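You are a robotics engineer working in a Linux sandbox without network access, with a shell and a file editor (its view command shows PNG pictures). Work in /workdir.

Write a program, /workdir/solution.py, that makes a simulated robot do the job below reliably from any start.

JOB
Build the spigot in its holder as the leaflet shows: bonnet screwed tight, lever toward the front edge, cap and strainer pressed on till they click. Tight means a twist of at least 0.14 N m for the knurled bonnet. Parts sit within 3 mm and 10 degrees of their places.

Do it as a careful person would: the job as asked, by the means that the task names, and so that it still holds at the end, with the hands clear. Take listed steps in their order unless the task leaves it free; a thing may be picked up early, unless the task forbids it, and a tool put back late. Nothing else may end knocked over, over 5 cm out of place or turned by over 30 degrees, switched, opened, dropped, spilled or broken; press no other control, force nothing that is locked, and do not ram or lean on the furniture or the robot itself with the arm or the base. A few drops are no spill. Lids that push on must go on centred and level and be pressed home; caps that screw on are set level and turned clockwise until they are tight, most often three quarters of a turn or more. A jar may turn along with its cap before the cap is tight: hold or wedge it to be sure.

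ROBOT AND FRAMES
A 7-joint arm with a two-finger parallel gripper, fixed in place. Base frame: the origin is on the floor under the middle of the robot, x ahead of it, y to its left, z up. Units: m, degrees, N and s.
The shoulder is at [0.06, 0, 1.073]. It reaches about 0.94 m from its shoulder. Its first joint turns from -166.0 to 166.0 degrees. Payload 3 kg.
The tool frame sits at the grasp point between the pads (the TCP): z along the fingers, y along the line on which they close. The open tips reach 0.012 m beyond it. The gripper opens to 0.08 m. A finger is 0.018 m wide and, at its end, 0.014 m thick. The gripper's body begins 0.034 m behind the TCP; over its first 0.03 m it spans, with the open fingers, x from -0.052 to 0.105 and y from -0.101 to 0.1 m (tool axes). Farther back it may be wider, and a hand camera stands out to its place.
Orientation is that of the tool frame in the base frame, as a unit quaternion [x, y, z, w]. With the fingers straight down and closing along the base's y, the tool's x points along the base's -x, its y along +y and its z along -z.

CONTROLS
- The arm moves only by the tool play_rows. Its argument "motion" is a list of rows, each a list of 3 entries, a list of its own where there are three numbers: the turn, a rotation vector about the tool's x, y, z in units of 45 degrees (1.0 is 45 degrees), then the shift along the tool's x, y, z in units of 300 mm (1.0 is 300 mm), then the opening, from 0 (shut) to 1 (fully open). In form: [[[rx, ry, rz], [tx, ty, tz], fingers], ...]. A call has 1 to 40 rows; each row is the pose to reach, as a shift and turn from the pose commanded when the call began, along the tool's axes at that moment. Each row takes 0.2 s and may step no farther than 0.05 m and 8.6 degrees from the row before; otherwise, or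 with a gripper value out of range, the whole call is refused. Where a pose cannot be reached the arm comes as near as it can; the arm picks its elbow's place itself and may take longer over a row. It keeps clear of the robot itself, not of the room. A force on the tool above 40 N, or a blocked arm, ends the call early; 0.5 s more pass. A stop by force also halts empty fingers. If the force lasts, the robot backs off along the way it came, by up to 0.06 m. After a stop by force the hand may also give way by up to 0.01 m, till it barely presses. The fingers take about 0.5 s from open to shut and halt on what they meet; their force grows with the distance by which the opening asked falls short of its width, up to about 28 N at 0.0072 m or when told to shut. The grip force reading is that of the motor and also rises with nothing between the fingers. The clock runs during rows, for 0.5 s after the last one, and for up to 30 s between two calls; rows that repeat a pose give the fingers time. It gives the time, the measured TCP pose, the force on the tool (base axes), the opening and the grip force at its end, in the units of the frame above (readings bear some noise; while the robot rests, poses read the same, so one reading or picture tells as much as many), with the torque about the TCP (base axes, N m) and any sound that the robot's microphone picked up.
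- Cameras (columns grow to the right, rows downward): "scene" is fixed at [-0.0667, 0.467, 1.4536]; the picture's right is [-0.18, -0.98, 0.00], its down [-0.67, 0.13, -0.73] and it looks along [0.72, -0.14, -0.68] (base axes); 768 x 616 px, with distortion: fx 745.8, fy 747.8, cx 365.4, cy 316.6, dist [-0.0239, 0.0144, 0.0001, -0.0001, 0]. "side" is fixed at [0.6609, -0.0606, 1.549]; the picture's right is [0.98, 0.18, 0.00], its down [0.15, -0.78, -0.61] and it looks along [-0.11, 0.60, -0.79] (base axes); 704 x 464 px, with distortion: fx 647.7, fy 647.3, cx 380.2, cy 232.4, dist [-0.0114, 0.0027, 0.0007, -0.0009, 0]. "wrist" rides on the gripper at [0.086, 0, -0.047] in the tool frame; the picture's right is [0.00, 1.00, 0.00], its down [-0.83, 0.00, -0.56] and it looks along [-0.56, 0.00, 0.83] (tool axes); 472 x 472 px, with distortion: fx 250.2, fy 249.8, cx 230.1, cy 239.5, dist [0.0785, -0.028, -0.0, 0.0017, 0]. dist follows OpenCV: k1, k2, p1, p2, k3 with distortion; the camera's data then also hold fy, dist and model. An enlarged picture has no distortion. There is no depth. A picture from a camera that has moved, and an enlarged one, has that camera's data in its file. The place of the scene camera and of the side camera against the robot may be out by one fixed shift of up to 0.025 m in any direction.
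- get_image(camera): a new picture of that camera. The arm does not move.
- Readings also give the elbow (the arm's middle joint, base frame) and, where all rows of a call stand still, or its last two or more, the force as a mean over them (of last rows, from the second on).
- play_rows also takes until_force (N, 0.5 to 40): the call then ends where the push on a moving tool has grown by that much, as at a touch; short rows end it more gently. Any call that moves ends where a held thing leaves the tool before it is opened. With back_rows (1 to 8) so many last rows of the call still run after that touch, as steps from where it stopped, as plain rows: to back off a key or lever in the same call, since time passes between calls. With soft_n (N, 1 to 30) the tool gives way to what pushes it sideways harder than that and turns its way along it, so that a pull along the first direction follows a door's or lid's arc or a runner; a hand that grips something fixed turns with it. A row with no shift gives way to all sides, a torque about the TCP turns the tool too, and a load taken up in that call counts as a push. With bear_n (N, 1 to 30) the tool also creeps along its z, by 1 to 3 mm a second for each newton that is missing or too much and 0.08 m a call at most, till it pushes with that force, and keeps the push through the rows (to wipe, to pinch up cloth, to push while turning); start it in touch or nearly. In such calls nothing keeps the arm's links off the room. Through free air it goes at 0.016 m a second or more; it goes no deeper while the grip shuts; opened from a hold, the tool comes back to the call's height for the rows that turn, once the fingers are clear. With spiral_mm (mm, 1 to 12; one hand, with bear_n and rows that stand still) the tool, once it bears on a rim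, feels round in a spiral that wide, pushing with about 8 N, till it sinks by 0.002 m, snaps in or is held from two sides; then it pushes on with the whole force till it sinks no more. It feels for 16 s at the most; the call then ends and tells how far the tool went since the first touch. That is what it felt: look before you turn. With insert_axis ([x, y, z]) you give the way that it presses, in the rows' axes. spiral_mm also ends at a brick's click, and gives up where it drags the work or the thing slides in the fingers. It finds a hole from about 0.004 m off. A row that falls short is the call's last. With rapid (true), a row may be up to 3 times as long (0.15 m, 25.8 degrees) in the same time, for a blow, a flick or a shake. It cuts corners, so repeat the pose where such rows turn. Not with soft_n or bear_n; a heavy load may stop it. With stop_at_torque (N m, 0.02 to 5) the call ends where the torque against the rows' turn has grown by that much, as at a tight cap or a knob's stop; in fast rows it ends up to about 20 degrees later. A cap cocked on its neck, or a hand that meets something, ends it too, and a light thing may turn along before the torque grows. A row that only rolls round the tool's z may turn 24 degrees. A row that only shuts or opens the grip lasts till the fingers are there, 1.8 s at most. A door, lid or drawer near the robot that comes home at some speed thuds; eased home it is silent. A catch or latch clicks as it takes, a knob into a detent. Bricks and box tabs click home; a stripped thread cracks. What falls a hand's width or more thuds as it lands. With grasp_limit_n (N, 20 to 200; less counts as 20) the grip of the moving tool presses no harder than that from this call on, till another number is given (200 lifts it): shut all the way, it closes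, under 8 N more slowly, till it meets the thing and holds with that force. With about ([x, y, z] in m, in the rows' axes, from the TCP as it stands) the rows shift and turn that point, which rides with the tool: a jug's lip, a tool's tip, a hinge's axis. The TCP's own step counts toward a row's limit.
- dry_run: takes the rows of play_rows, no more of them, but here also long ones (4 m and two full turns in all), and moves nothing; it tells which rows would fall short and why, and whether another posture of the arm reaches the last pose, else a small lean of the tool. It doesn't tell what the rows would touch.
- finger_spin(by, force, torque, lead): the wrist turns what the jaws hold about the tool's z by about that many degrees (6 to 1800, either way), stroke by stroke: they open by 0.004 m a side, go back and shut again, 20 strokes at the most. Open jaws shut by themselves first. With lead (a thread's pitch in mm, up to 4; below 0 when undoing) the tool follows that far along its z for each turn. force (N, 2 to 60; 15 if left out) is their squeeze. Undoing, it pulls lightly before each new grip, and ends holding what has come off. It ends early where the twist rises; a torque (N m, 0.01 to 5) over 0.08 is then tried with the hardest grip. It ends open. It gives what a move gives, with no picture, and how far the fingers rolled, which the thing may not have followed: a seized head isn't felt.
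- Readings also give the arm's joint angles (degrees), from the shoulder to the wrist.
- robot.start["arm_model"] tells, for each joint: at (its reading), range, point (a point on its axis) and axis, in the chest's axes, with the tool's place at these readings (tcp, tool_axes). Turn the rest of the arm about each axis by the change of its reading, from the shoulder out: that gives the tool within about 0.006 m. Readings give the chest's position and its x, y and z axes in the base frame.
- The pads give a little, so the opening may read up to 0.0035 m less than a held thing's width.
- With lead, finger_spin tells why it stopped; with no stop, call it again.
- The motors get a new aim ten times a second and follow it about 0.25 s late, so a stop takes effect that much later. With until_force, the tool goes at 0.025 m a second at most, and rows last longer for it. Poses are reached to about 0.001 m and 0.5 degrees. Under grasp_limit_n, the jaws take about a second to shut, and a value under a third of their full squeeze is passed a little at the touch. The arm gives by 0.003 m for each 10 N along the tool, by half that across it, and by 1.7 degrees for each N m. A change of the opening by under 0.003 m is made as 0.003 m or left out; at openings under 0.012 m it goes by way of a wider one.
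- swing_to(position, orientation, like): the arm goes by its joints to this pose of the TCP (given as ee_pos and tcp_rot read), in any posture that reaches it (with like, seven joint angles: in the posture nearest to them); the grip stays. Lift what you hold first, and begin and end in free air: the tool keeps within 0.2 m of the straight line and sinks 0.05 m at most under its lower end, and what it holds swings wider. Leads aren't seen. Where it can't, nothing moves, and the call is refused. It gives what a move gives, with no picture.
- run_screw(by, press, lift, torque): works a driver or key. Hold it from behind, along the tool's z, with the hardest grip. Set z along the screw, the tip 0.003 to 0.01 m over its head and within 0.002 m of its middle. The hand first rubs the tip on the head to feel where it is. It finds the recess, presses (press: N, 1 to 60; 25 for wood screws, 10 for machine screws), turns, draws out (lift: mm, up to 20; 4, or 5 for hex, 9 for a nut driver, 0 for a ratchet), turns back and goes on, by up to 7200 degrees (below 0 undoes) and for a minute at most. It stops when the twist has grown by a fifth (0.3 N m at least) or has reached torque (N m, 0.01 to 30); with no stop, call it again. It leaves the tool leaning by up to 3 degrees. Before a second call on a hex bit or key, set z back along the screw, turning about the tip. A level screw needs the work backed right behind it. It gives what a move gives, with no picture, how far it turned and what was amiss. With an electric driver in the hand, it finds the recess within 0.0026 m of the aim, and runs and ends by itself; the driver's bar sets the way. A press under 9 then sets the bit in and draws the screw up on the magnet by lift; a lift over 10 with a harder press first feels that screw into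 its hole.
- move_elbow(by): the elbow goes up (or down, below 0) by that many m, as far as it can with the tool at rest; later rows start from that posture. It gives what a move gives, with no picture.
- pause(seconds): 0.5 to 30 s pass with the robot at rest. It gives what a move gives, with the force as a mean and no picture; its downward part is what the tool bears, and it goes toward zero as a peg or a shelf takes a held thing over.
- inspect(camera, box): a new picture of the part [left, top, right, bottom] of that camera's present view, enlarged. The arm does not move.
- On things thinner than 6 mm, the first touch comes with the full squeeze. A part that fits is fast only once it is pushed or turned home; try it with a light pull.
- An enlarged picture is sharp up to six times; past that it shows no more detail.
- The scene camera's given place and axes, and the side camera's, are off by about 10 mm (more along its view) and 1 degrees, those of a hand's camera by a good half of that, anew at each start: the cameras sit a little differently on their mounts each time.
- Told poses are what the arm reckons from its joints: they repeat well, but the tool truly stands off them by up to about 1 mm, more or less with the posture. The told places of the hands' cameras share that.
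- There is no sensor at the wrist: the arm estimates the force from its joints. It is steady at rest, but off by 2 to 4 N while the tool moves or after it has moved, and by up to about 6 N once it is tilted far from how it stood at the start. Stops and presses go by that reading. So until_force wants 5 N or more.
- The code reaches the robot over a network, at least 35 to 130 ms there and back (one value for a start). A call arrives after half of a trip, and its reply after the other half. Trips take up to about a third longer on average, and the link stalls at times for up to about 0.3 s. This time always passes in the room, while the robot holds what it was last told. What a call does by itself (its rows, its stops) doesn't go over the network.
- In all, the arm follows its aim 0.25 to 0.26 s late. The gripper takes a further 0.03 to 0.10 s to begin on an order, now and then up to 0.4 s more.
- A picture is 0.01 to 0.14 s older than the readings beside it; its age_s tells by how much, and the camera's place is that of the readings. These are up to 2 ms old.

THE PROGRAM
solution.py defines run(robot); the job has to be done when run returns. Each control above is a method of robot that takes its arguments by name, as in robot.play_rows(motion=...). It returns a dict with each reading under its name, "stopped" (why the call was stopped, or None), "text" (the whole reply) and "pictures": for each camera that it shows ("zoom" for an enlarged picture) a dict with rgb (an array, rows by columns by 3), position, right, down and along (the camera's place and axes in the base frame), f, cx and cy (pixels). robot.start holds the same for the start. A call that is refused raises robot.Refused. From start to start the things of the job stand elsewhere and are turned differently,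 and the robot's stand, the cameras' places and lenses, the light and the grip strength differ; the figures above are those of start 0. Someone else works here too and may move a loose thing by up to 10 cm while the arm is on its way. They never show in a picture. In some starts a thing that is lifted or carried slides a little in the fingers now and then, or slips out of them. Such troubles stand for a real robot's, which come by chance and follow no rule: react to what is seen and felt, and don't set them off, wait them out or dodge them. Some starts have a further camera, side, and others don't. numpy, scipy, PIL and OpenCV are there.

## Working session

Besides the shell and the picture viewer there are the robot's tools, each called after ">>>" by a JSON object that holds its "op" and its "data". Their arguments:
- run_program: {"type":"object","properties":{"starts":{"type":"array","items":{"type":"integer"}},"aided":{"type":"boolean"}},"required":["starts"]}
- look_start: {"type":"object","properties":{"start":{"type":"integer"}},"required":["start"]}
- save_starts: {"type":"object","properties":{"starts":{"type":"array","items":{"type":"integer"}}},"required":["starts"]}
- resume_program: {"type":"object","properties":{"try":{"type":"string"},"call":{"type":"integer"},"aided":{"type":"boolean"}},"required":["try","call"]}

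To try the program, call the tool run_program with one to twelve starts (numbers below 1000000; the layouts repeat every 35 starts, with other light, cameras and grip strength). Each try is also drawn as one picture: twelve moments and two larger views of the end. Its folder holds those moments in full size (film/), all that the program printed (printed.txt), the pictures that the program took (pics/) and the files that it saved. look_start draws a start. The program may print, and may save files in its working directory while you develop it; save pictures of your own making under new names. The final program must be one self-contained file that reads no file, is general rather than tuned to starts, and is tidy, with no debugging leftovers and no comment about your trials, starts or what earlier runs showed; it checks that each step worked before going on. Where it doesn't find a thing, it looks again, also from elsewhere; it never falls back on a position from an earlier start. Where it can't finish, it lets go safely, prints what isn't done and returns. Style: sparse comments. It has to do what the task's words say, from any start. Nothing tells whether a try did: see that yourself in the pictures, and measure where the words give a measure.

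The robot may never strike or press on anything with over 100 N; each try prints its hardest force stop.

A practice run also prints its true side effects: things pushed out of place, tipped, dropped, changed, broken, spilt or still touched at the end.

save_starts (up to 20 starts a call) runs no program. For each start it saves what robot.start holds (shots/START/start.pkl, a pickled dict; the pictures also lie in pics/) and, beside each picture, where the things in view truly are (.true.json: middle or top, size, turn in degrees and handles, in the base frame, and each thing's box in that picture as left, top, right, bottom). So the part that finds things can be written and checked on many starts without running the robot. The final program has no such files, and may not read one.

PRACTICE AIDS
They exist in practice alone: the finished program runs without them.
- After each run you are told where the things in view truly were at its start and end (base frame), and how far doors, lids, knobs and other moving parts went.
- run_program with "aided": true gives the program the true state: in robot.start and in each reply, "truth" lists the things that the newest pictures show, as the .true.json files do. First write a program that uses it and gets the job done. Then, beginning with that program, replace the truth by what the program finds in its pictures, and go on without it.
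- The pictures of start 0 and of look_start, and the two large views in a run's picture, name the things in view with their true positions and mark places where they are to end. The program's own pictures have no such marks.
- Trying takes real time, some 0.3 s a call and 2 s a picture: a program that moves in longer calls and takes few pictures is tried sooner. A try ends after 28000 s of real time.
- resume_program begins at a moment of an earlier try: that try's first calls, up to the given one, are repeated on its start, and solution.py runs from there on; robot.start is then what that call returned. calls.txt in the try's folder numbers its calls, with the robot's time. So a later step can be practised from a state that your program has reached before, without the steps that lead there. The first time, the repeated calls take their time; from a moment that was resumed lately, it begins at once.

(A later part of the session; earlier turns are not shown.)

```bash
cd /workdir; ls runs | tail -13; for d in runs/030_*; do echo $d; cut -c1-170 $d/printed.txt | awk 'NR<=1 || /poor|no way|Error/ {print} {l=$0} END {print l}'; done
```

```text
029_start0
030_start0
030_start1
030_start10
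030_start11
030_start2
030_start3
030_start4
030_start5
030_start6
030_start7
030_start8
030_start9
runs/030_start0
   5 p2 holder [590.21 475.08 749.03 | z 0.006 -0.006 1.000 yaw 138.0] 0.33
  36 p30 calibration [-3.19 2.59 6.41 | -0.01 0.57 0.23] 0.83 [593.56 473.34 739.70 | z 0.000 -0.001 1.000 yaw -45.0] 1.08
runs/030_start1
   6 p2 holder [430.72 559.37 741.89 | 0.23 0.16 0.23] 0.86
  32 p27 calibration [1.82 1.19 3.04 | 0.25 0.41 -0.05] 0.82 [434.98 556.63 740.16 | 0.06 -0.04 0.09] 0.80
runs/030_start10
Traceback (most recent call last):
UnboundLocalError: cannot access local variable 'sightings' where it is not associated with a value
UnboundLocalError: cannot access local variable 'sightings' where it is not associated with a value
runs/030_start11
   6 p2 holder [485.26 510.75 747.55 | 0.48 -0.32 0.50] 0.91
  32 p27 calibration [0.40 2.42 5.34 | -0.40 0.50 0.23] 0.85 [484.97 505.65 739.98 | -0.06 -0.07 0.04] 0.64
runs/030_start2
Traceback (most recent call last):
UnboundLocalError: cannot access local variable 'sightings' where it is not associated with a value
UnboundLocalError: cannot access local variable 'sightings' where it is not associated with a value
runs/030_start3
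   5 p2 holder [428.46 594.94 740.10 | -0.16 0.08 0.11] 0.88
  33 p27 calibration [-4.62 -6.69 5.63 | 0.36 0.19 0.06] 0.88 [434.15 604.40 739.08 | -0.03 -0.02 0.00] 0.88
runs/030_start4
   5 p2 holder [770.63 84.35 742.20 | z -0.002 0.011 1.000 yaw 135.2] 0.82
  29 p27 calibration [1.07 -1.72 3.43 | -0.26 -0.26 0.39] 0.87 [771.82 85.37 739.38 | z -0.001 0.001 1.000 yaw -45.0] 0.62
runs/030_start5
   6 p2 holder [532.90 505.37 742.09 | -0.51 0.11 0.06] 0.90
  36 p27 calibration [4.95 3.42 3.87 | 0.41 -0.27 0.16] 0.80 [535.27 503.27 738.79 | -0.07 -0.04 -0.04] 0.67
runs/030_start6
   6 p2 holder [519.28 404.70 736.59 | z -0.005 -0.010 1.000 yaw 134.9] 0.86
  31 p27 calibration [-1.05 -7.23 -0.77 | -0.44 0.35 -0.21] 0.87 [522.77 404.13 739.63 | z 0.001 0.000 1.000 yaw -45.0] 0.77
runs/030_start7
   6 p2 holder [387.95 557.85 739.35 | -0.45 -0.14 0.01] 0.85
  32 p27 calibration [2.90 6.54 -1.48 | 0.39 -0.39 0.25] 0.80 [384.56 555.39 739.37 | -0.02 0.04 -0.09] 1.13
runs/030_start8
   6 p2 holder [541.90 504.86 731.16 | -0.48 -0.16 -0.19] 0.87
  30 p27 calibration [-0.48 3.36 -8.28 | 0.14 -0.27 0.01] 0.84 [535.71 504.99 737.89 | -0.08 -0.04 -0.09] 0.89
runs/030_start9
   6 p2 holder [483.42 504.13 742.37 | 0.01 -0.46 0.31] 0.88
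  33 p27 calibration [-1.05 -2.54 2.90 | -0.31 0.07 0.33] 0.86 [484.29 505.01 739.59 | -0.02 -0.10 0.02] 1.00
```

```bash
cd /workdir && ls && ls src dev runs | head -100 && wc -l src/*.py && cat dev/build.sh
```

```text
dev
pics
runs
shots
solution.py
src
start0
v
dev:
ba0.py
build.sh
devlib.py
dims.py
fit0.py
fit1.py
fitdims.py
hook.py
lib.py
mont.py
r1.py
run_collect.py
run_phys.py
show.py
sv.py
t1.py
t10.py
t2.py
t3.py
t4.py
t5.py
t6.py
t7.py
t8.py
t9.py
tab.py
truth.py

runs:
003_start0
004_start0
005_start0
006_start0
007_start0
008_start0
009_start0
009_start4
010_start0
011_start0
012_start0
013_start0
014_start0
015_start0
016_start0
017_start0
018_start0
019_start0
020_start0
021_start0
022_start0
023_start0
024_start0
025_start0
026_start0
027_start0
028_start0
029_start0
030_start0
030_start1
030_start10
030_start11
030_start2
030_start3
030_start4
030_start5
030_start6
030_start7
030_start8
030_start9

src:
a_geom.py
b_shape.py
c_parts.py
d_vision.py
e_arm.py
f_find.py
g_room.py
h_job.py
i_plan.py
   69 src/a_geom.py
  113 src/b_shape.py
  170 src/c_parts.py
  186 src/d_vision.py
  146 src/e_arm.py
   62 src/f_find.py
   46 src/g_room.py
   76 src/h_job.py
  103 src/i_plan.py
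  971 total
#!/bin/sh
cd /workdir
cat src/*.py dev/hook.py "$@" > solution.py && python3 -c "import ast;ast.parse(open('solution.py').read())" && wc -l solution.py
```

```bash
cd /workdir && cat src/a_geom.py src/b_shape.py src/c_parts.py
```

```text
"""Builds the crock spigot in its holder. Lengths are in mm and angles in degrees; poses are 4x4 matrices."""
from typing import NamedTuple

import cv2
import numpy as np
from scipy.optimize import least_squares
from scipy.spatial import cKDTree
from scipy.spatial.transform import Rotation

TABLE = 740.0
X, Y, Z = np.eye(3)


# ---------------------------------------------------------------- poses

def shift(x=0.0, y=0.0, z=0.0):
    T = np.eye(4)
    T[:3, 3] = x, y, z
    return T


def turn(axis, angle=1.0):
    T = np.eye(4)
    T[:3, :3] = cv2.Rodrigues(np.radians(np.asarray(axis, float) * angle))[0]
    return T


def frame(axes, origin):
    T = shift(*origin)
    T[:3, :3] = axes
    return T


def inv(T):
    return frame(T[:3, :3].T, -T[:3, :3].T @ T[:3, 3])


def apply(T, points):
    return np.asarray(points, float) @ T[:3, :3].T + T[:3, 3]


def unit(v):
    return v / np.maximum(np.linalg.norm(v, axis=-1, keepdims=True), 1e-9)


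def rotvec(T):
    return Rotation.from_matrix(T[:3, :3]).as_rotvec(degrees=True)


def heading(v):
    return np.degrees(np.arctan2(v[1], v[0]))


def wrap(angle, period=360.0):
    return (angle + period / 2) % period - period / 2


def between(a, b):
    return np.degrees(np.arccos(np.clip(unit(a) @ unit(b), -1, 1)))


def nudge(T, step, about):
    """T shifted by step[:3] and turned by step[3:] about a point, in the outer frame."""
    return shift(*(about + step[:3])) @ turn(step[3:]) @ shift(*-about) @ T


def grid(extent, step):
    axes = [np.arange(-int(e / step), int(e / step) + 1) * step for e in extent]
    return np.stack(np.meshgrid(*axes), -1).reshape(-1, 3).astype(float)

# ---------------------------------------------------------------- shapes

class Shape:
    """Convex solids, for hiding and clearance, and the edges that show in a picture."""

    def __init__(self, spacing=1.5):
        self.spacing = spacing
        self.solids, self.barrels = [], []
        self.points, self.tangents, self.corners = np.zeros((3, 0, 3))

    def _solid(self, outline, span, T):
        a = np.array(outline, float)
        d = np.roll(a, -1, 0) - a
        n = unit(np.c_[d[:, 1], -d[:, 0]])
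        n *= np.sign(np.sum(n * (a - a.mean(0))))
        keep = np.ones(len(a), bool) if span else (a[:, 0] > 0) | (d[:, 0] != 0)
        self.solids.append((inv(T), n[keep], np.sum(n * a, 1)[keep], span))
        if span:
            corners = [(x, y, z) for x, y in a for z in span]
        else:
            corners = [(r * np.cos(k * np.pi / 6), r * np.sin(k * np.pi / 6), z) for r, z in a for k in range(12)]
        self.corners = np.vstack([self.corners, apply(T, corners)])

    def lathe(self, outline, T=np.eye(4)):
        self._solid(outline, None, T)

    def tube(self, inner, outer, z0, z1, T=np.eye(4), outlined=True):
        self.lathe([(inner, z0), (outer, z0), (outer, z1), (inner, z1)], T)
        if outlined:
            self.barrels.append((T, outer, z0, z1))

    def prism(self, outline, z0, z1, T=np.eye(4)):
        self._solid(outline, (z0, z1), T)

    def box(self, x, y, z, T=np.eye(4)):
        self.prism([(x[0], y[0]), (x[1], y[0]), (x[1], y[1]), (x[0], y[1])], *sorted(z), T)

    def _edge(self, points, tangents, T):
        self.points = np.vstack([self.points, apply(T, points)])
        self.tangents = np.vstack([self.tangents, unit(tangents) @ T[:3, :3].T])

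    def circle(self, r, z, T=np.eye(4), arc=(0, 360)):
        n = max(4, int(np.radians(arc[1] - arc[0]) * max(round(r), 4) / self.spacing))
        a = np.radians(arc[0] + (arc[1] - arc[0]) * (np.arange(n) + 0.5) / n)
        self._edge(np.c_[r * np.cos(a), r * np.sin(a), np.full(n, z)], np.c_[-np.sin(a), np.cos(a), 0 * a], T)

    def line(self, *corners, T=np.eye(4)):
        for a, b in zip(np.array(corners[:-1], float), np.array(corners[1:], float)):
            n = max(3, int(np.linalg.norm(b - a) / self.spacing))
            self._edge(a + np.outer((np.arange(n) + 0.5) / n, b - a), np.tile(b - a, (n, 1)), T)

    def port(self, wall, r, z, angle):
        """The edge of a cross hole of radius r in a round wall."""
        a = (np.arange(14) + 0.5) * 2 * np.pi / 14
        y, x = r * np.cos(a), np.sqrt(wall ** 2 - (r * np.cos(a)) ** 2)
        self._edge(np.c_[x, y, z + r * np.sin(a)], np.c_[y * np.sin(a) / x, -np.sin(a), np.cos(a)], turn(Z, angle))

    def finished(self, middle=(0, 0, 0)):
        self.middle = np.array(middle, float)
        self.radius = np.linalg.norm(self.corners - self.middle, axis=1).max()
        return self

    def distance(self, points):
        """Distance from the solids, negative inside; near corners it is a little short."""
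        best = np.full(len(points), np.inf)
        for T, n, c, span in self.solids:
            p = apply(T, points)
            if span:
                d = np.maximum((n @ p[:, :2].T - c[:, None]).max(0), np.maximum(span[0] - p[:, 2], p[:, 2] - span[1]))
            else:
                d = (n @ np.array([np.hypot(p[:, 0], p[:, 1]), p[:, 2]]) - c[:, None]).max(0)
            best = np.minimum(best, d)
        return best

    def skin(self, step):
        """Points on the surface, about step apart."""
        lo, hi = self.corners.min(0), self.corners.max(0)
        points = (lo + hi) / 2 + grid((hi - lo) / 2 + step, step)
        points = points[abs(self.distance(points)) < 0.55 * step]
        for _ in range(3):
            slope = np.transpose([self.distance(points + e) - self.distance(points - e) for e in 0.01 * np.eye(3)])
            points = points - unit(slope) * self.distance(points)[:, None]
        return np.vstack([points, self.corners])

    def edges(self, eye):
        """Edge points and tangents, with the outlines of round walls as seen from eye."""
        points, tangents = [self.points], [self.tangents]
        for T, r, z0, z1 in self.barrels:
            e = apply(inv(T), eye)
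            if np.hypot(e[0], e[1]) > 1.5 * r:
                n = max(3, int((z1 - z0) / self.spacing))
                z = z0 + (z1 - z0) * (np.arange(n) + 0.5) / n
                for side in (-1, 1):
                    a = np.arctan2(e[1], e[0]) + side * np.arccos(r / np.hypot(e[0], e[1]))
                    points.append(apply(T, np.c_[np.full(n, r * np.cos(a)), np.full(n, r * np.sin(a)), z]))
                    tangents.append(np.tile(T[:3, 2], (n, 1)))
        return np.vstack(points), np.vstack(tangents)


RAY = np.r_[0.5, 1, 1.6, np.arange(2.5, 30, 1.5), np.arange(30, 80, 3)]


def hidden(points, eye, things):
    """Which points lie behind one of things, a list of (shape, pose, margin)."""
    rays = points[:, None] + unit(eye - points)[:, None] * RAY[:, None]
    out = np.zeros(len(points), bool)
    for shape, T, margin in things:
        left = np.flatnonzero(~out)
        d = shape.distance(apply(inv(T), rays[left].reshape(-1, 3))).reshape(len(left), len(RAY))
        out[left] = (d < margin).any(1)
    return out


# ---------------------------------------------------------------- the things of the job
# The holder's x runs from spout to shank and its y away from the front edge. Round parts lie along their z.

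ALONG_X = turn(Y, 90)
FLOOR = 34.1
SHANK = shift(z=17.55) @ ALONG_X
ARROW = [(-19.2, -27, 56.3), (-6.05, -32.1, 56.3), (-6.05, -21.9, 56.3)]


def holder_shape():
    s = Shape(3.0)
    w, l, top = 21.8, 33.83, 55.85
    s.box((-32, 32), (-56, 56), (0, 8))
    s.box((-w, w), (-l, l), (8, FLOOR))
    for j in (-1, 1):
        s.prism([(-FLOOR, j * l), (-top, j * l), (-top, j * 19.6), (2 - top, j * 17.6), (-FLOOR, j * 17.6)], -w, w, ALONG_X)
        s.line((-w, j * 19.6, top), (-w, j * l, top), (w, j * l, top), (w, j * 19.6, top), (-w, j * 19.6, top))
        s.line((-17.8, j * 17.6, top - 2), (17.8, j * 17.6, top - 2))
        s.line((-17.8, j * 17.6, FLOOR), (17.8, j * 17.6, FLOOR))
        s.line((-w, j * l, 8), (w, j * l, 8))
        s.line((j * w, -l, 8), (j * w, l, 8))
        s.line((j * w, -8.75, FLOOR), (j * w, 8.75, FLOOR))
        for i in (-1, 1):
            s.box((i * 17.8, i * w), (j * 8.75, j * 17.6), (FLOOR, top - 0.5))
            s.line((i * w, j * l, 8), (i * w, j * l, top))
            for x in (17.8, w):
                s.line((i * x, j * 8.75, FLOOR), (i * x, j * 8.75, top - 3))
            s.circle(3.16, 8.75, shift(i * 20.05, j * 45.05))
    s.line(*ARROW, ARROW[0])
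    return s.finished((0, 0, 36))


def body_shape():
    s = Shape()
    s.tube(13.4, 17.05, 0.7, 35)
    s.tube(0, 16, 0, 2.5, outlined=False)
    s.tube(14.7, 16.7, 30, 35.55, outlined=False)
    s.tube(0, 8, 15, 24, SHANK, outlined=False)
    s.tube(0, 15.8, 24.1, 27.05, SHANK)
    s.tube(0, 8.02, 27.05, 60.6, SHANK)
    s.tube(0, 6.5, 60, 62.1, SHANK, outlined=False)
    s.tube(0, 7.5, -40, -16, SHANK)
    s.tube(0, 7.5, 3, 22, shift(x=-43), outlined=False)
    for r, z in (16.75, 35.55), (14.67, 35.55), (13.4, 34.2), (17.05, 0.7):
        s.circle(r, z)
    for r, x in (15.8, 24.1), (15.8, 27.05), (8.02, 60.65), (6.53, 62.1):
        s.circle(r, x, SHANK)
    return s.finished((0, 0, 25))


def liner_shape():
    s = Shape()
    s.tube(10.35, 13.02, 0.8, 29.5)
    for r, z in (13.02, 29.9), (11.2, 29.95), (10.35, 29.2), (13.02, 0.8):
        s.circle(r, z)
    for angle in (0, 90, 180, 270):
        s.port(13.02, 3.42, 15, angle)
    return s.finished((0, 0, 18))


def core_shape():
    s = Shape(1.0)
    s.tube(0, 10.02, 1, 29.9)
    s.tube(0, 5, 29.9, 44.35)
    s.box((-3.9, 3.9), (-2.8, 2.8), (44, 56.9))
    s.tube(0, 2.62, 56.9, 65.25)
    s.tube(0, 1.8, 65, 66.05, outlined=False)
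    for r, z in (10.02, 1), (9.7, 29.9), (5, 29.9), (5, 44.35), (2.62, 65.25), (1.8, 66.05):
        s.circle(r, z)
    for k in (-1, 1):
        a, b = 3.9 * k, 2.8 * k
        s.line((a, -b, 46), (a, -b, 56.9), (a, b, 56.9))
        s.line((a, b, 46), (a, b, 56.9), (-a, b, 56.9))
        s.port(10.02, 3.9, 14.9, 90 * k)
    return s.finished((0, 0, 35))


def ring_shape(inner, outer, half, lead):
    s = Shape()
    s.lathe([(inner, lead - half), (inner + lead, -half), (outer, -half), (outer, half), (inner + lead, half), (inner, half - lead)])
    s.barrels.append((np.eye(4), outer, -half, half))
    for k in (-1, 1):
        for r, z in (outer, half), (inner + lead, half), (inner, half - lead):
            s.circle(r, k * z)
    return s.finished((0, 0, 0))


def bonnet_shape():
    s = Shape()
    s.tube(5.53, 20.75, 12, 20.05)
    s.tube(17.5, 21, 0.2, 12)
    for r, z in (20.72, 20.05), (5.53, 20.05), (21, 0.3):
        s.circle(r, z)
    return s.finished((0, 0, 15))


def lever_shape():
    s = Shape()
    s.box((-6, 6), (-51, -4), (0, 12))
    for k in (-1, 1):
        s.box((k * 4.5, k * 9.9), (-5, 5), (0, 12))
        s.prism([(-9.9, k * 3.4), (9.9, k * 3.4), (9.3, k * 6), (5.5, k * 9.8), (-5.5, k * 9.8), (-9.3, k * 6)], 0, 12)
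    for z in (0.1, 12):
        for k in (-1, 1):
            s.line((k * 5.98, -48, z), (k * 5.98, -9.93, z), (k * 9.32, -6.6, z))
            s.line((k * 9.94, -4, z), (k * 9.94, 3, z))
            s.line((k * 3.4, -51.7, z), (k * 5.6, -49.6, z))
            s.line((k * 6, 8.9, z), (k * 9, 5.9, z))
        s.line((-2.5, -52.05, z), (2.5, -52.05, z))
        s.line((-3, 9.85, z), (3, 9.85, z))
    s.line((-4.47, -3.38, 12), (4.47, -3.38, 12), (4.47, 3.38, 12), (-4.47, 3.38, 12), (-4.47, -3.38, 12))
    return s.finished((0, -12, 9))


def cap_shape():
    s = Shape(1.0)
    s.tube(0, 8.52, 0.05, 12.4)
    s.lathe([(0, 12.4), (8.5, 12.4), (6, 14.9), (0, 14.9)])
    for r, z in (8.52, 0.05), (8.52, 12.4), (6, 14.9):
        s.circle(r, z)
    return s.finished((0, 0, 9))


def strainer_shape():
    s = Shape()
    s.tube(8.35, 11.48, 0.05, 16)
    s.tube(0, 10.52, 16, 37)
    s.lathe([(0, 37), (10.5, 37), (7.5, 40), (0, 40)])
    for r, z in (11.45, 0), (9.67, 0), (8.35, 1.3), (11.45, 16), (7.55, 40):
        s.circle(r, z)
    return s.finished((0, 0, 14))


def rest_shape():
    s = Shape(4.0)
    s.box((-24, 24), (-80, 80), (0, 5))
    for z in (0, 5):
        s.line((-24, -80, z), (24, -80, z), (24, 80, z), (-24, 80, z), (-24, -80, z))
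    s.tube(0, 8, 5, 12.5, shift(y=56), outlined=False)
    for k in (-1, 1):
        s.box((k * 3.7, k * 7.5), (-13.75, 13.75), (5, 13.5))
        s.box((-3.3, 3.3), (k * 13.5, k * 17), (5, 11.3))
        s.box((-13.5, 13.5), (k * 9.7 - 56, k * 12.8 - 56), (5, 10))
    return s.finished((0, 0, 5))


def finger_shape(opening):
    s = Shape()
    for k in (-1, 1):
        y = opening / 2
        s.box((-9, 9), (k * y, k * (y + 14)), (-6, 12))
        s.prism([(6, k * (y + 7)), (6, k * (y + 15)), (40, k * (y + 27)), (40, k * (y + 12))], -10.5, 10.5, ALONG_X)
    return s.finished((0, 0, 0))


def hand_shape():
    s = Shape()
    side = [(18, -34), (27, -90), (32, -100), (32, -125)]
    s.prism(side + [(-x, z) for x, z in side[::-1]], -102, 102, turn(X, 90))
    s.box((-53, -20), (-22, 22), (-86, -42))
    s.box((76, 114), (-19, 19), (-83, -44))
    s.prism([(20, -82), (80, -58), (85, -80), (25, -104)], -10, 10, turn(X, 90))
    s.tube(0, 50, -290, -105, outlined=False)
    return s.finished((0, 0, -60))


SHAPES = dict(holder=holder_shape(), rest=rest_shape(), body=body_shape(), liner=liner_shape(), core=core_shape(),
              seal=ring_shape(5.46, 12.87, 2.35, 1.0), bonnet=bonnet_shape(), lever=lever_shape(), cap=cap_shape(),
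              gasket=ring_shape(8.4, 15.88, 3.05, 1.22), strainer=strainer_shape())
```

```bash
cd /workdir && cat src/d_vision.py src/e_arm.py
```

```text
# ---------------------------------------------------------------- pictures

def told_pose(picture):
    axes = np.transpose([picture["right"], picture["down"], picture["along"]])
    return frame(Rotation.from_matrix(axes).as_matrix(), 1000 * np.array(picture["position"]))


class View:
    """An undistorted picture with its camera pose and its oriented edge points."""

    def __init__(self, picture, pose):
        self.rgb = np.ascontiguousarray(picture["rgb"])
        self.f, self.centre = picture["f"], np.array([picture["cx"], picture["cy"]])
        self.size = np.array(self.rgb.shape[1::-1])
        self.pose = pose
        self.screens = []
        self.maps = None
        self._find_edges()

    @property
    def eye(self):
        return self.pose[:3, 3]

    def _find_edges(self):
        image = cv2.GaussianBlur(np.sqrt(self.rgb.astype(np.float32) + 12), (0, 0), 1.1)
        gx, gy = (cv2.Scharr(image, -1, a, 1 - a) / 32 for a in (1, 0))
        xx, yy, xy = (gx * gx).sum(2), (gy * gy).sum(2), (gx * gy).sum(2)
        strength = np.sqrt((xx + yy + np.hypot(xx - yy, 2 * xy)) / 2)
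        v, u = np.nonzero(strength[3:-3, 3:-3] > max(0.11, 2.8 * np.median(strength)))
        u, v = u + 3, v + 3
        angle = np.arctan2(2 * xy[v, u], xx[v, u] - yy[v, u]) / 2
        at, normal = np.c_[u, v].astype(float), np.c_[np.cos(angle), np.sin(angle)]
        mid = strength[v, u]
        lo, hi, far_lo, far_hi = (sample(strength, at + k * normal) for k in (-1, 1, -3, 3))
        peak = (mid > lo) & (mid >= hi) & (np.minimum(far_lo, far_hi) < 0.6 * mid)
        offset = (lo - hi)[peak] / (2 * (lo + hi - 2 * mid)[peak])
        self.edge_normal = normal[peak]
        self.edge_at = at[peak] + offset[:, None] * self.edge_normal
        self.edge_strength = mid[peak]
        self.tree = cKDTree(self.edge_at)

    def project(self, points):
        p = (points - self.eye) @ self.pose[:3, :3]
        return self.centre + self.f * p[..., :2] / np.maximum(p[..., 2:], 1)

    def normals(self, points, tangents):
        """Picture places of edge points, and the edges' normals there."""
        at = self.project(points)
        d = unit(self.project(points + 0.1 * tangents) - at)
        return at, np.stack([d[..., 1], -d[..., 0]], -1)

    def inside(self, at, border=4):
        return ((at > border) & (at < self.size - 1 - border)).all(-1)

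    def scale(self, point):
        """Pixels to a millimetre at a point."""
        return self.f / max((point - self.eye) @ self.pose[:3, 2], 1)

    def on_level(self, at, z):
        ray = np.concatenate([(at - self.centre) / self.f, np.ones(at.shape[:-1] + (1,))], -1) @ self.pose[:3, :3].T
        return self.eye + ray * (z - self.eye[2]) / np.minimum(ray[..., 2:], -1e-3)

    def edge_distance(self, at, normal):
        """Pixels to the nearest edge of like direction, to the nearest pixel."""
        if self.maps is None:
            angle = np.degrees(np.arctan2(self.edge_normal[:, 1], self.edge_normal[:, 0]))
            u, v = np.rint(self.edge_at).astype(int).T
            self.maps = np.zeros((12, *self.rgb.shape[:2]), np.float32)
            for k in range(12):
                mask, like = np.ones(self.rgb.shape[:2], np.uint8), abs(wrap(angle - 15 * k, 180)) < 16
                mask[v[like], u[like]] = 0
                self.maps[k] = cv2.distanceTransform(mask, cv2.DIST_L2, 3)
        k = np.rint(np.degrees(np.arctan2(normal[..., 1], normal[..., 0])) / 15).astype(int) % 12
        p = np.clip(np.rint(at).astype(int), 0, self.size - 1)
        return self.maps[k, p[..., 1], p[..., 0]]

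    def nearest(self, at, normal, reach):
        """For each model point the signed pixel gap to the nearest like edge, nan where there is none."""
        gap = np.full(len(at), np.nan)
        if len(self.edge_at) and len(at):
            d, i = self.tree.query(at, k=int(np.clip(5 * reach, 8, 40)), distance_upper_bound=reach + 0.7)
            i = np.minimum(i, len(self.edge_at) - 1)
            n = self.edge_normal[i]
            like = np.einsum("ijk,ik->ij", n, normal)
            d = np.where(abs(like) > 0.94, d, np.inf)
            best, rows = d.argmin(1), np.arange(len(at))
            found = np.isfinite(d[rows, best])
            across = np.sum((self.edge_at[i[rows, best]] - at) * n[rows, best], 1)
            gap[found] = across[found] / like[rows, best][found]
        return gap


def sample(image, at):
    u, v = np.clip(at, 0, np.array(image.shape[1::-1]) - 1.001).T
    i, j = v.astype(int), u.astype(int)
    a, b = v - i, u - j
    return (image[i, j] * (1 - b) + image[i, j + 1] * b) * (1 - a) + (image[i + 1, j] * (1 - b) + image[i + 1, j + 1] * b) * a


def visible(shape, T, view):
    """The edge points and tangents of a shape, in its own frame, that a view would show."""
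    points, tangents = shape.edges(apply(inv(T), view.eye))
    placed = apply(T, points)
    keep = view.inside(view.project(placed))
    keep &= abs(np.sum(unit(placed - view.eye) * (tangents @ T[:3, :3].T), 1)) < 0.97
    keep[keep] = ~hidden(placed[keep], view.eye, [(shape, T, -0.08)] + view.screens)
    return points[keep], tangents[keep]


def gaps(view, T, points, tangents, reach):
    at, normal = view.normals(apply(T, points), tangents @ T[:3, :3].T)
    return normal, view.nearest(at, normal, reach)


def pull(view, T, points, tangents, about, reach):
    """The normal equations by which a view's edges shift a pose and turn it about a point."""
    pixels = max(reach * view.scale(about), 1.2)
    normal, gap = gaps(view, T, points, tangents, pixels)
    ok = np.isfinite(gap)
    placed, n = apply(T, points[ok]), normal[ok]
    p = (placed - view.eye) @ view.pose[:3, :3]
    g = np.c_[n, -np.sum(n * p[:, :2], 1) / p[:, 2]] * (view.f / p[:, 2:]) @ view.pose[:3, :3].T
    J = np.c_[g, np.radians(np.cross(placed - about, g))]
    w = 0.5 / (1 + (2.5 * gap[ok] / pixels) ** 2) ** 2 / max(1, pixels / 2) ** 2
    return (J.T * w) @ J, (J.T * w) @ gap[ok]


def refine(shape, T, views, slack, reaches=(1.5, 0.8, 0.4, 0.25), prior=None, axes=np.eye(3)):
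    """Fits a pose to the edges. slack: how far it may be from prior along axes (mm) and about them (degrees).

    Returns the pose and the share of its edges that the views show."""
    prior = T if prior is None else prior
    free = np.kron(np.eye(2), axes) * np.array(slack, float)
    scaled = np.linalg.pinv(free)
    for reach in reaches:
        seen = [(view, *visible(shape, T, view)) for view in views]
        for _ in range(3):
            about = apply(T, shape.middle)
            A, b = np.eye(6), -scaled @ np.r_[about - apply(prior, shape.middle), rotvec(T @ inv(prior))]
            for view, points, tangents in seen:
                stiffness, force = pull(view, T, points, tangents, about, reach)
                A, b = A + free.T @ stiffness @ free, b + free.T @ force
            T = nudge(T, free @ np.linalg.solve(A, b), about)
    return T, support(shape, T, views, seen)


def support(shape, T, views, seen=None):
    hits, count = 0.0, 8
    for view, points, tangents in seen or [(view, *visible(shape, T, view)) for view in views]:
        pixels = max(0.2 * view.scale(apply(T, shape.middle)), 1.2)
        gap = gaps(view, T, points, tangents, pixels)[1]
        hits += np.nansum(np.clip(1.3 - abs(gap) / pixels, 0, 1))
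        count += len(points)
    return hits / count


def sweep(shape, T, views, offsets, blur):
    """Coarse scores of the pose T shifted by each of offsets; blur is the gap (mm) that still counts."""
    score, count = np.zeros(len(offsets)), np.full(len(offsets), 6.0)
    for view in views:
        points, tangents = visible(shape, T, view)
        stride = max(1, len(points) // 90)
        placed = apply(T, points[::stride])
        normal = view.normals(placed, tangents[::stride] @ T[:3, :3].T)[1]
        at = view.project(placed + offsets[:, None])
        inside = view.inside(at)
        pixels = max(blur * view.scale(apply(T, shape.middle)), 1.5)
        score += (np.clip(1 - view.edge_distance(at, normal) / pixels, 0, 1) * inside).sum(1)
        count += len(placed)
    return score / count


def search(shape, guesses, views, extent, step, slack, keep=4):
    """The best fit within extent (mm along x, y, z) of any of the guesses: (pose, support)."""
    offsets, found = grid(extent, step), []
    for T in guesses:
        score = sweep(shape, T, views, offsets, 1.3 * step)
        for _ in range(2):
            k = score.argmax()
            found.append((score[k], shift(*offsets[k]) @ T))
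            score[np.linalg.norm(offsets - offsets[k], axis=1) < 1.8 * step] = -1
    found.sort(key=lambda item: -item[0])
    reaches = [r for r in (3.2, 1.6, 0.8) if r < 1.7 * step] + [0.4, 0.25]
    return max((refine(shape, T, views, slack, reaches) for _, T in found[:keep]), key=lambda fit: fit[1])



# ---------------------------------------------------------------- the arm

DOWN = turn(Y, 180)
MOUNT = frame(np.transpose([Y, (-0.8267, 0, -0.5627), (-0.5627, 0, 0.8267)]), (85.7, 0, -46.6))


def lean_of(T):
    """The turn about a level axis that takes a tool from upright to T."""
    return unit(np.cross(-Z, T[:3, 2])) * between(-Z, T[:3, 2])


class Joints:
    """The arm's geometry: which posture reaches a pose, and where its links are then."""

    def __init__(self, start):
        model = start["arm_model"]
        chest = frame(np.transpose(start["chest axes"]), 1000 * np.array(start["chest position"]))
        self.zero, self.range = np.array(model["at"]), np.array(model["range"])
        self.points = apply(chest, 1000 * np.array(model["point"]))
        self.axes = unit(np.array(model["axis"]) @ chest[:3, :3].T)
        self.tool = chest @ frame(np.transpose(model["tool_axes"]), 1000 * np.array(model["tcp"]))
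        self.shoulder = self.points[0]

    def bearing(self, T):
        return heading(T[:3, 3] - 200 * T[:3, 2] - self.shoulder)

    def roll(self, T):
        """About what the last joint reads at a pose."""
        yaw = heading(-(turn(-lean_of(T)) @ T)[:3, 0])
        middle = self.range[6].mean()
        return wrap(self.bearing(T) - yaw - middle) + middle

    def forward(self, angles):
        R, t = np.tile(np.eye(3), (len(angles), 1, 1)), np.zeros((len(angles), 3))
        points, axes = [], []
        for k in range(7):
            points.append(R @ self.points[k] + t)
            axes.append(R @ self.axes[k])
            step = Rotation.from_rotvec(axes[k] * (angles[:, [k]] - self.zero[k]), degrees=True).as_matrix()
            R, t = step @ R, np.einsum("nij,nj->ni", step, t - points[k]) + points[k]
        return R @ self.tool[:3, :3], R @ self.tool[:3, 3] + t, np.stack(points, 1), np.stack(axes, 1)

    def solve(self, poses):
        """For each pose: the room (degrees) left to the joints' limits, below 0 if out of reach, and the joints' places."""
        poses = np.array(poses)
        angles = np.array([(self.bearing(T), 45, 0, 85, 0, 55, self.roll(T)) for T in poses])
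        limits = self.range.copy()
        limits[3, 0] = 32  # the elbow is straight here
        mobility = np.array([1, 1, 0.15, 1, 0.6, 1, 1])
        for k in range(24):
            R, p, points, axes = self.forward(angles)
            twist = Rotation.from_matrix(poses[:, :3, :3] @ R.transpose(0, 2, 1)).as_rotvec()
            error = np.c_[(poses[:, :3, 3] - p) / 300, twist]
            J = np.concatenate([np.cross(axes, p[:, None] - points) / 300, axes], 2) * mobility[:, None]
            damped = J.transpose(0, 2, 1) @ J + (0.02 if k < 6 else 0.001) * np.eye(6)
            step = np.degrees(J @ np.linalg.solve(damped, error[..., None]))[..., 0] * mobility
            step /= np.maximum(1, abs(step).max(1, keepdims=True) / 20)
            angles = np.clip(angles + step, *limits.T)
        room = np.minimum(angles - limits[:, 0], limits[:, 1] - angles).min(1)
        return np.where(abs(error).max(1) < 0.002, room, -1), points

    def path(self, A, B, step=20.0):
        """Poses from A to B: straight, and rolling the way that the last joint can go."""
        yaw = wrap(self.bearing(B) - self.bearing(A)) - self.roll(B) + self.roll(A)
        first, last = lean_of(A), lean_of(B)
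        way = B[:3, 3] - A[:3, 3]
        n = int(max(np.linalg.norm(way) / step, (abs(yaw) + np.linalg.norm(last - first)) / 8)) + 1
        upright = turn(-first) @ A
        return [frame((turn(first + k * (last - first)) @ turn(Z, k * yaw) @ upright)[:3, :3], A[:3, 3] + k * way)
                for k in np.arange(1, n + 1) / n]


class Arm:
    """Moves the tool and takes pictures. Poses are in the frame that the wrist camera's told place gives."""

    def __init__(self, robot):
        self.robot, self.joints = robot, Joints(robot.start)
        self.bias, self.eye_error = np.zeros(3), np.eye(4)
        self.read(robot.start)
        self.aim, self.asked = self.tool, self.opening

    def read(self, reply):
        self.reply = reply
        self.tool = frame(Rotation.from_quat(reply["tcp_rot"]).as_matrix(), 1000 * np.array(reply["ee_pos"]) + self.bias)
        self.force, self.opening = np.array(reply["wrist_force"]), 1000 * reply["opening"]
        return reply

    def rows(self, poses):
        steps = [inv(self.aim) @ T for T in poses]
        return [[(rotvec(D) / 45).tolist(), (D[:3, 3] / 300).tolist(), float(self.asked / 80)] for D in steps]

    def play(self, poses, **options):
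        """One call. Returns why it stopped, or None."""
        reply = self.read(self.robot.play_rows(motion=self.rows(poses), **options))
        off = np.r_[poses[-1][:3, 3] - self.tool[:3, 3], rotvec(poses[-1] @ inv(self.tool))]
        slack = np.repeat([0.6, 0.3], 3) * (not reply["stopped"])
        self.aim = nudge(self.tool, np.clip(off, -slack, slack), self.tool[:3, 3])
        return reply["stopped"]

    def follow(self, poses, **options):
        for k in range(0, len(poses), 20):
            stopped = self.play(poses[k:k + 20] + poses[-1:] * (k + 20 >= len(poses)), **options)
            if stopped:
                return stopped

    def move(self, goal, step=20.0, **options):
        return self.follow(self.joints.path(self.aim, goal, step), **options)

    def settle(self, goal):
        """Goes to a pose close by as exactly as the arm can."""
        for _ in range(3):
            stopped = self.move(goal, 8)
            if stopped or abs(self.aim - goal)[:3, 3].max() < 0.1 and abs(rotvec(goal @ inv(self.aim))).max() < 0.1:
                return stopped

    def grip(self, opening):
        self.asked = np.clip(opening, 0, 80)
        self.play([self.aim] * 2)

    def camera(self, tool):
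        return tool @ MOUNT @ self.eye_error

    def picture(self, camera, box):
        picture = self.robot.inspect(camera=camera, box=[int(round(v)) for v in box])["pictures"]["zoom"]
        if camera != "wrist":
            return View(picture, told_pose(picture))
        tool = told_pose(picture) @ inv(MOUNT)
        change = tool[:3, 3] - self.tool[:3, 3]
        self.bias, self.tool, self.aim = self.bias + change, tool, shift(*change) @ self.aim
        view = View(picture, self.camera(tool))
        view.tool = tool
        return view

    def look(self, point, size, camera="wrist"):
        """An enlarged picture of about size mm round a point."""
        lens = self.robot.start["pictures"][camera]
        p = apply(inv(self.camera(self.tool) if camera == "wrist" else told_pose(lens)), point)
        ray, depth = p[:2] / max(p[2], 1), max(p[2], 1)
        square = min(ray @ ray, 1.5)
        at = (lens["cx"], lens["cy"]) + lens["f"] * ray * (1 + lens["dist"][0] * square + lens["dist"][1] * square ** 2)
        limit = np.array(lens["rgb"].shape[1::-1]) - 1
        half = limit / 2 * np.clip(lens["f"] * size / depth / limit.min(), 0.17, 1)
        at = np.clip(at, half, limit - half)
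        return self.picture(camera, np.r_[at - half, at + half])
```

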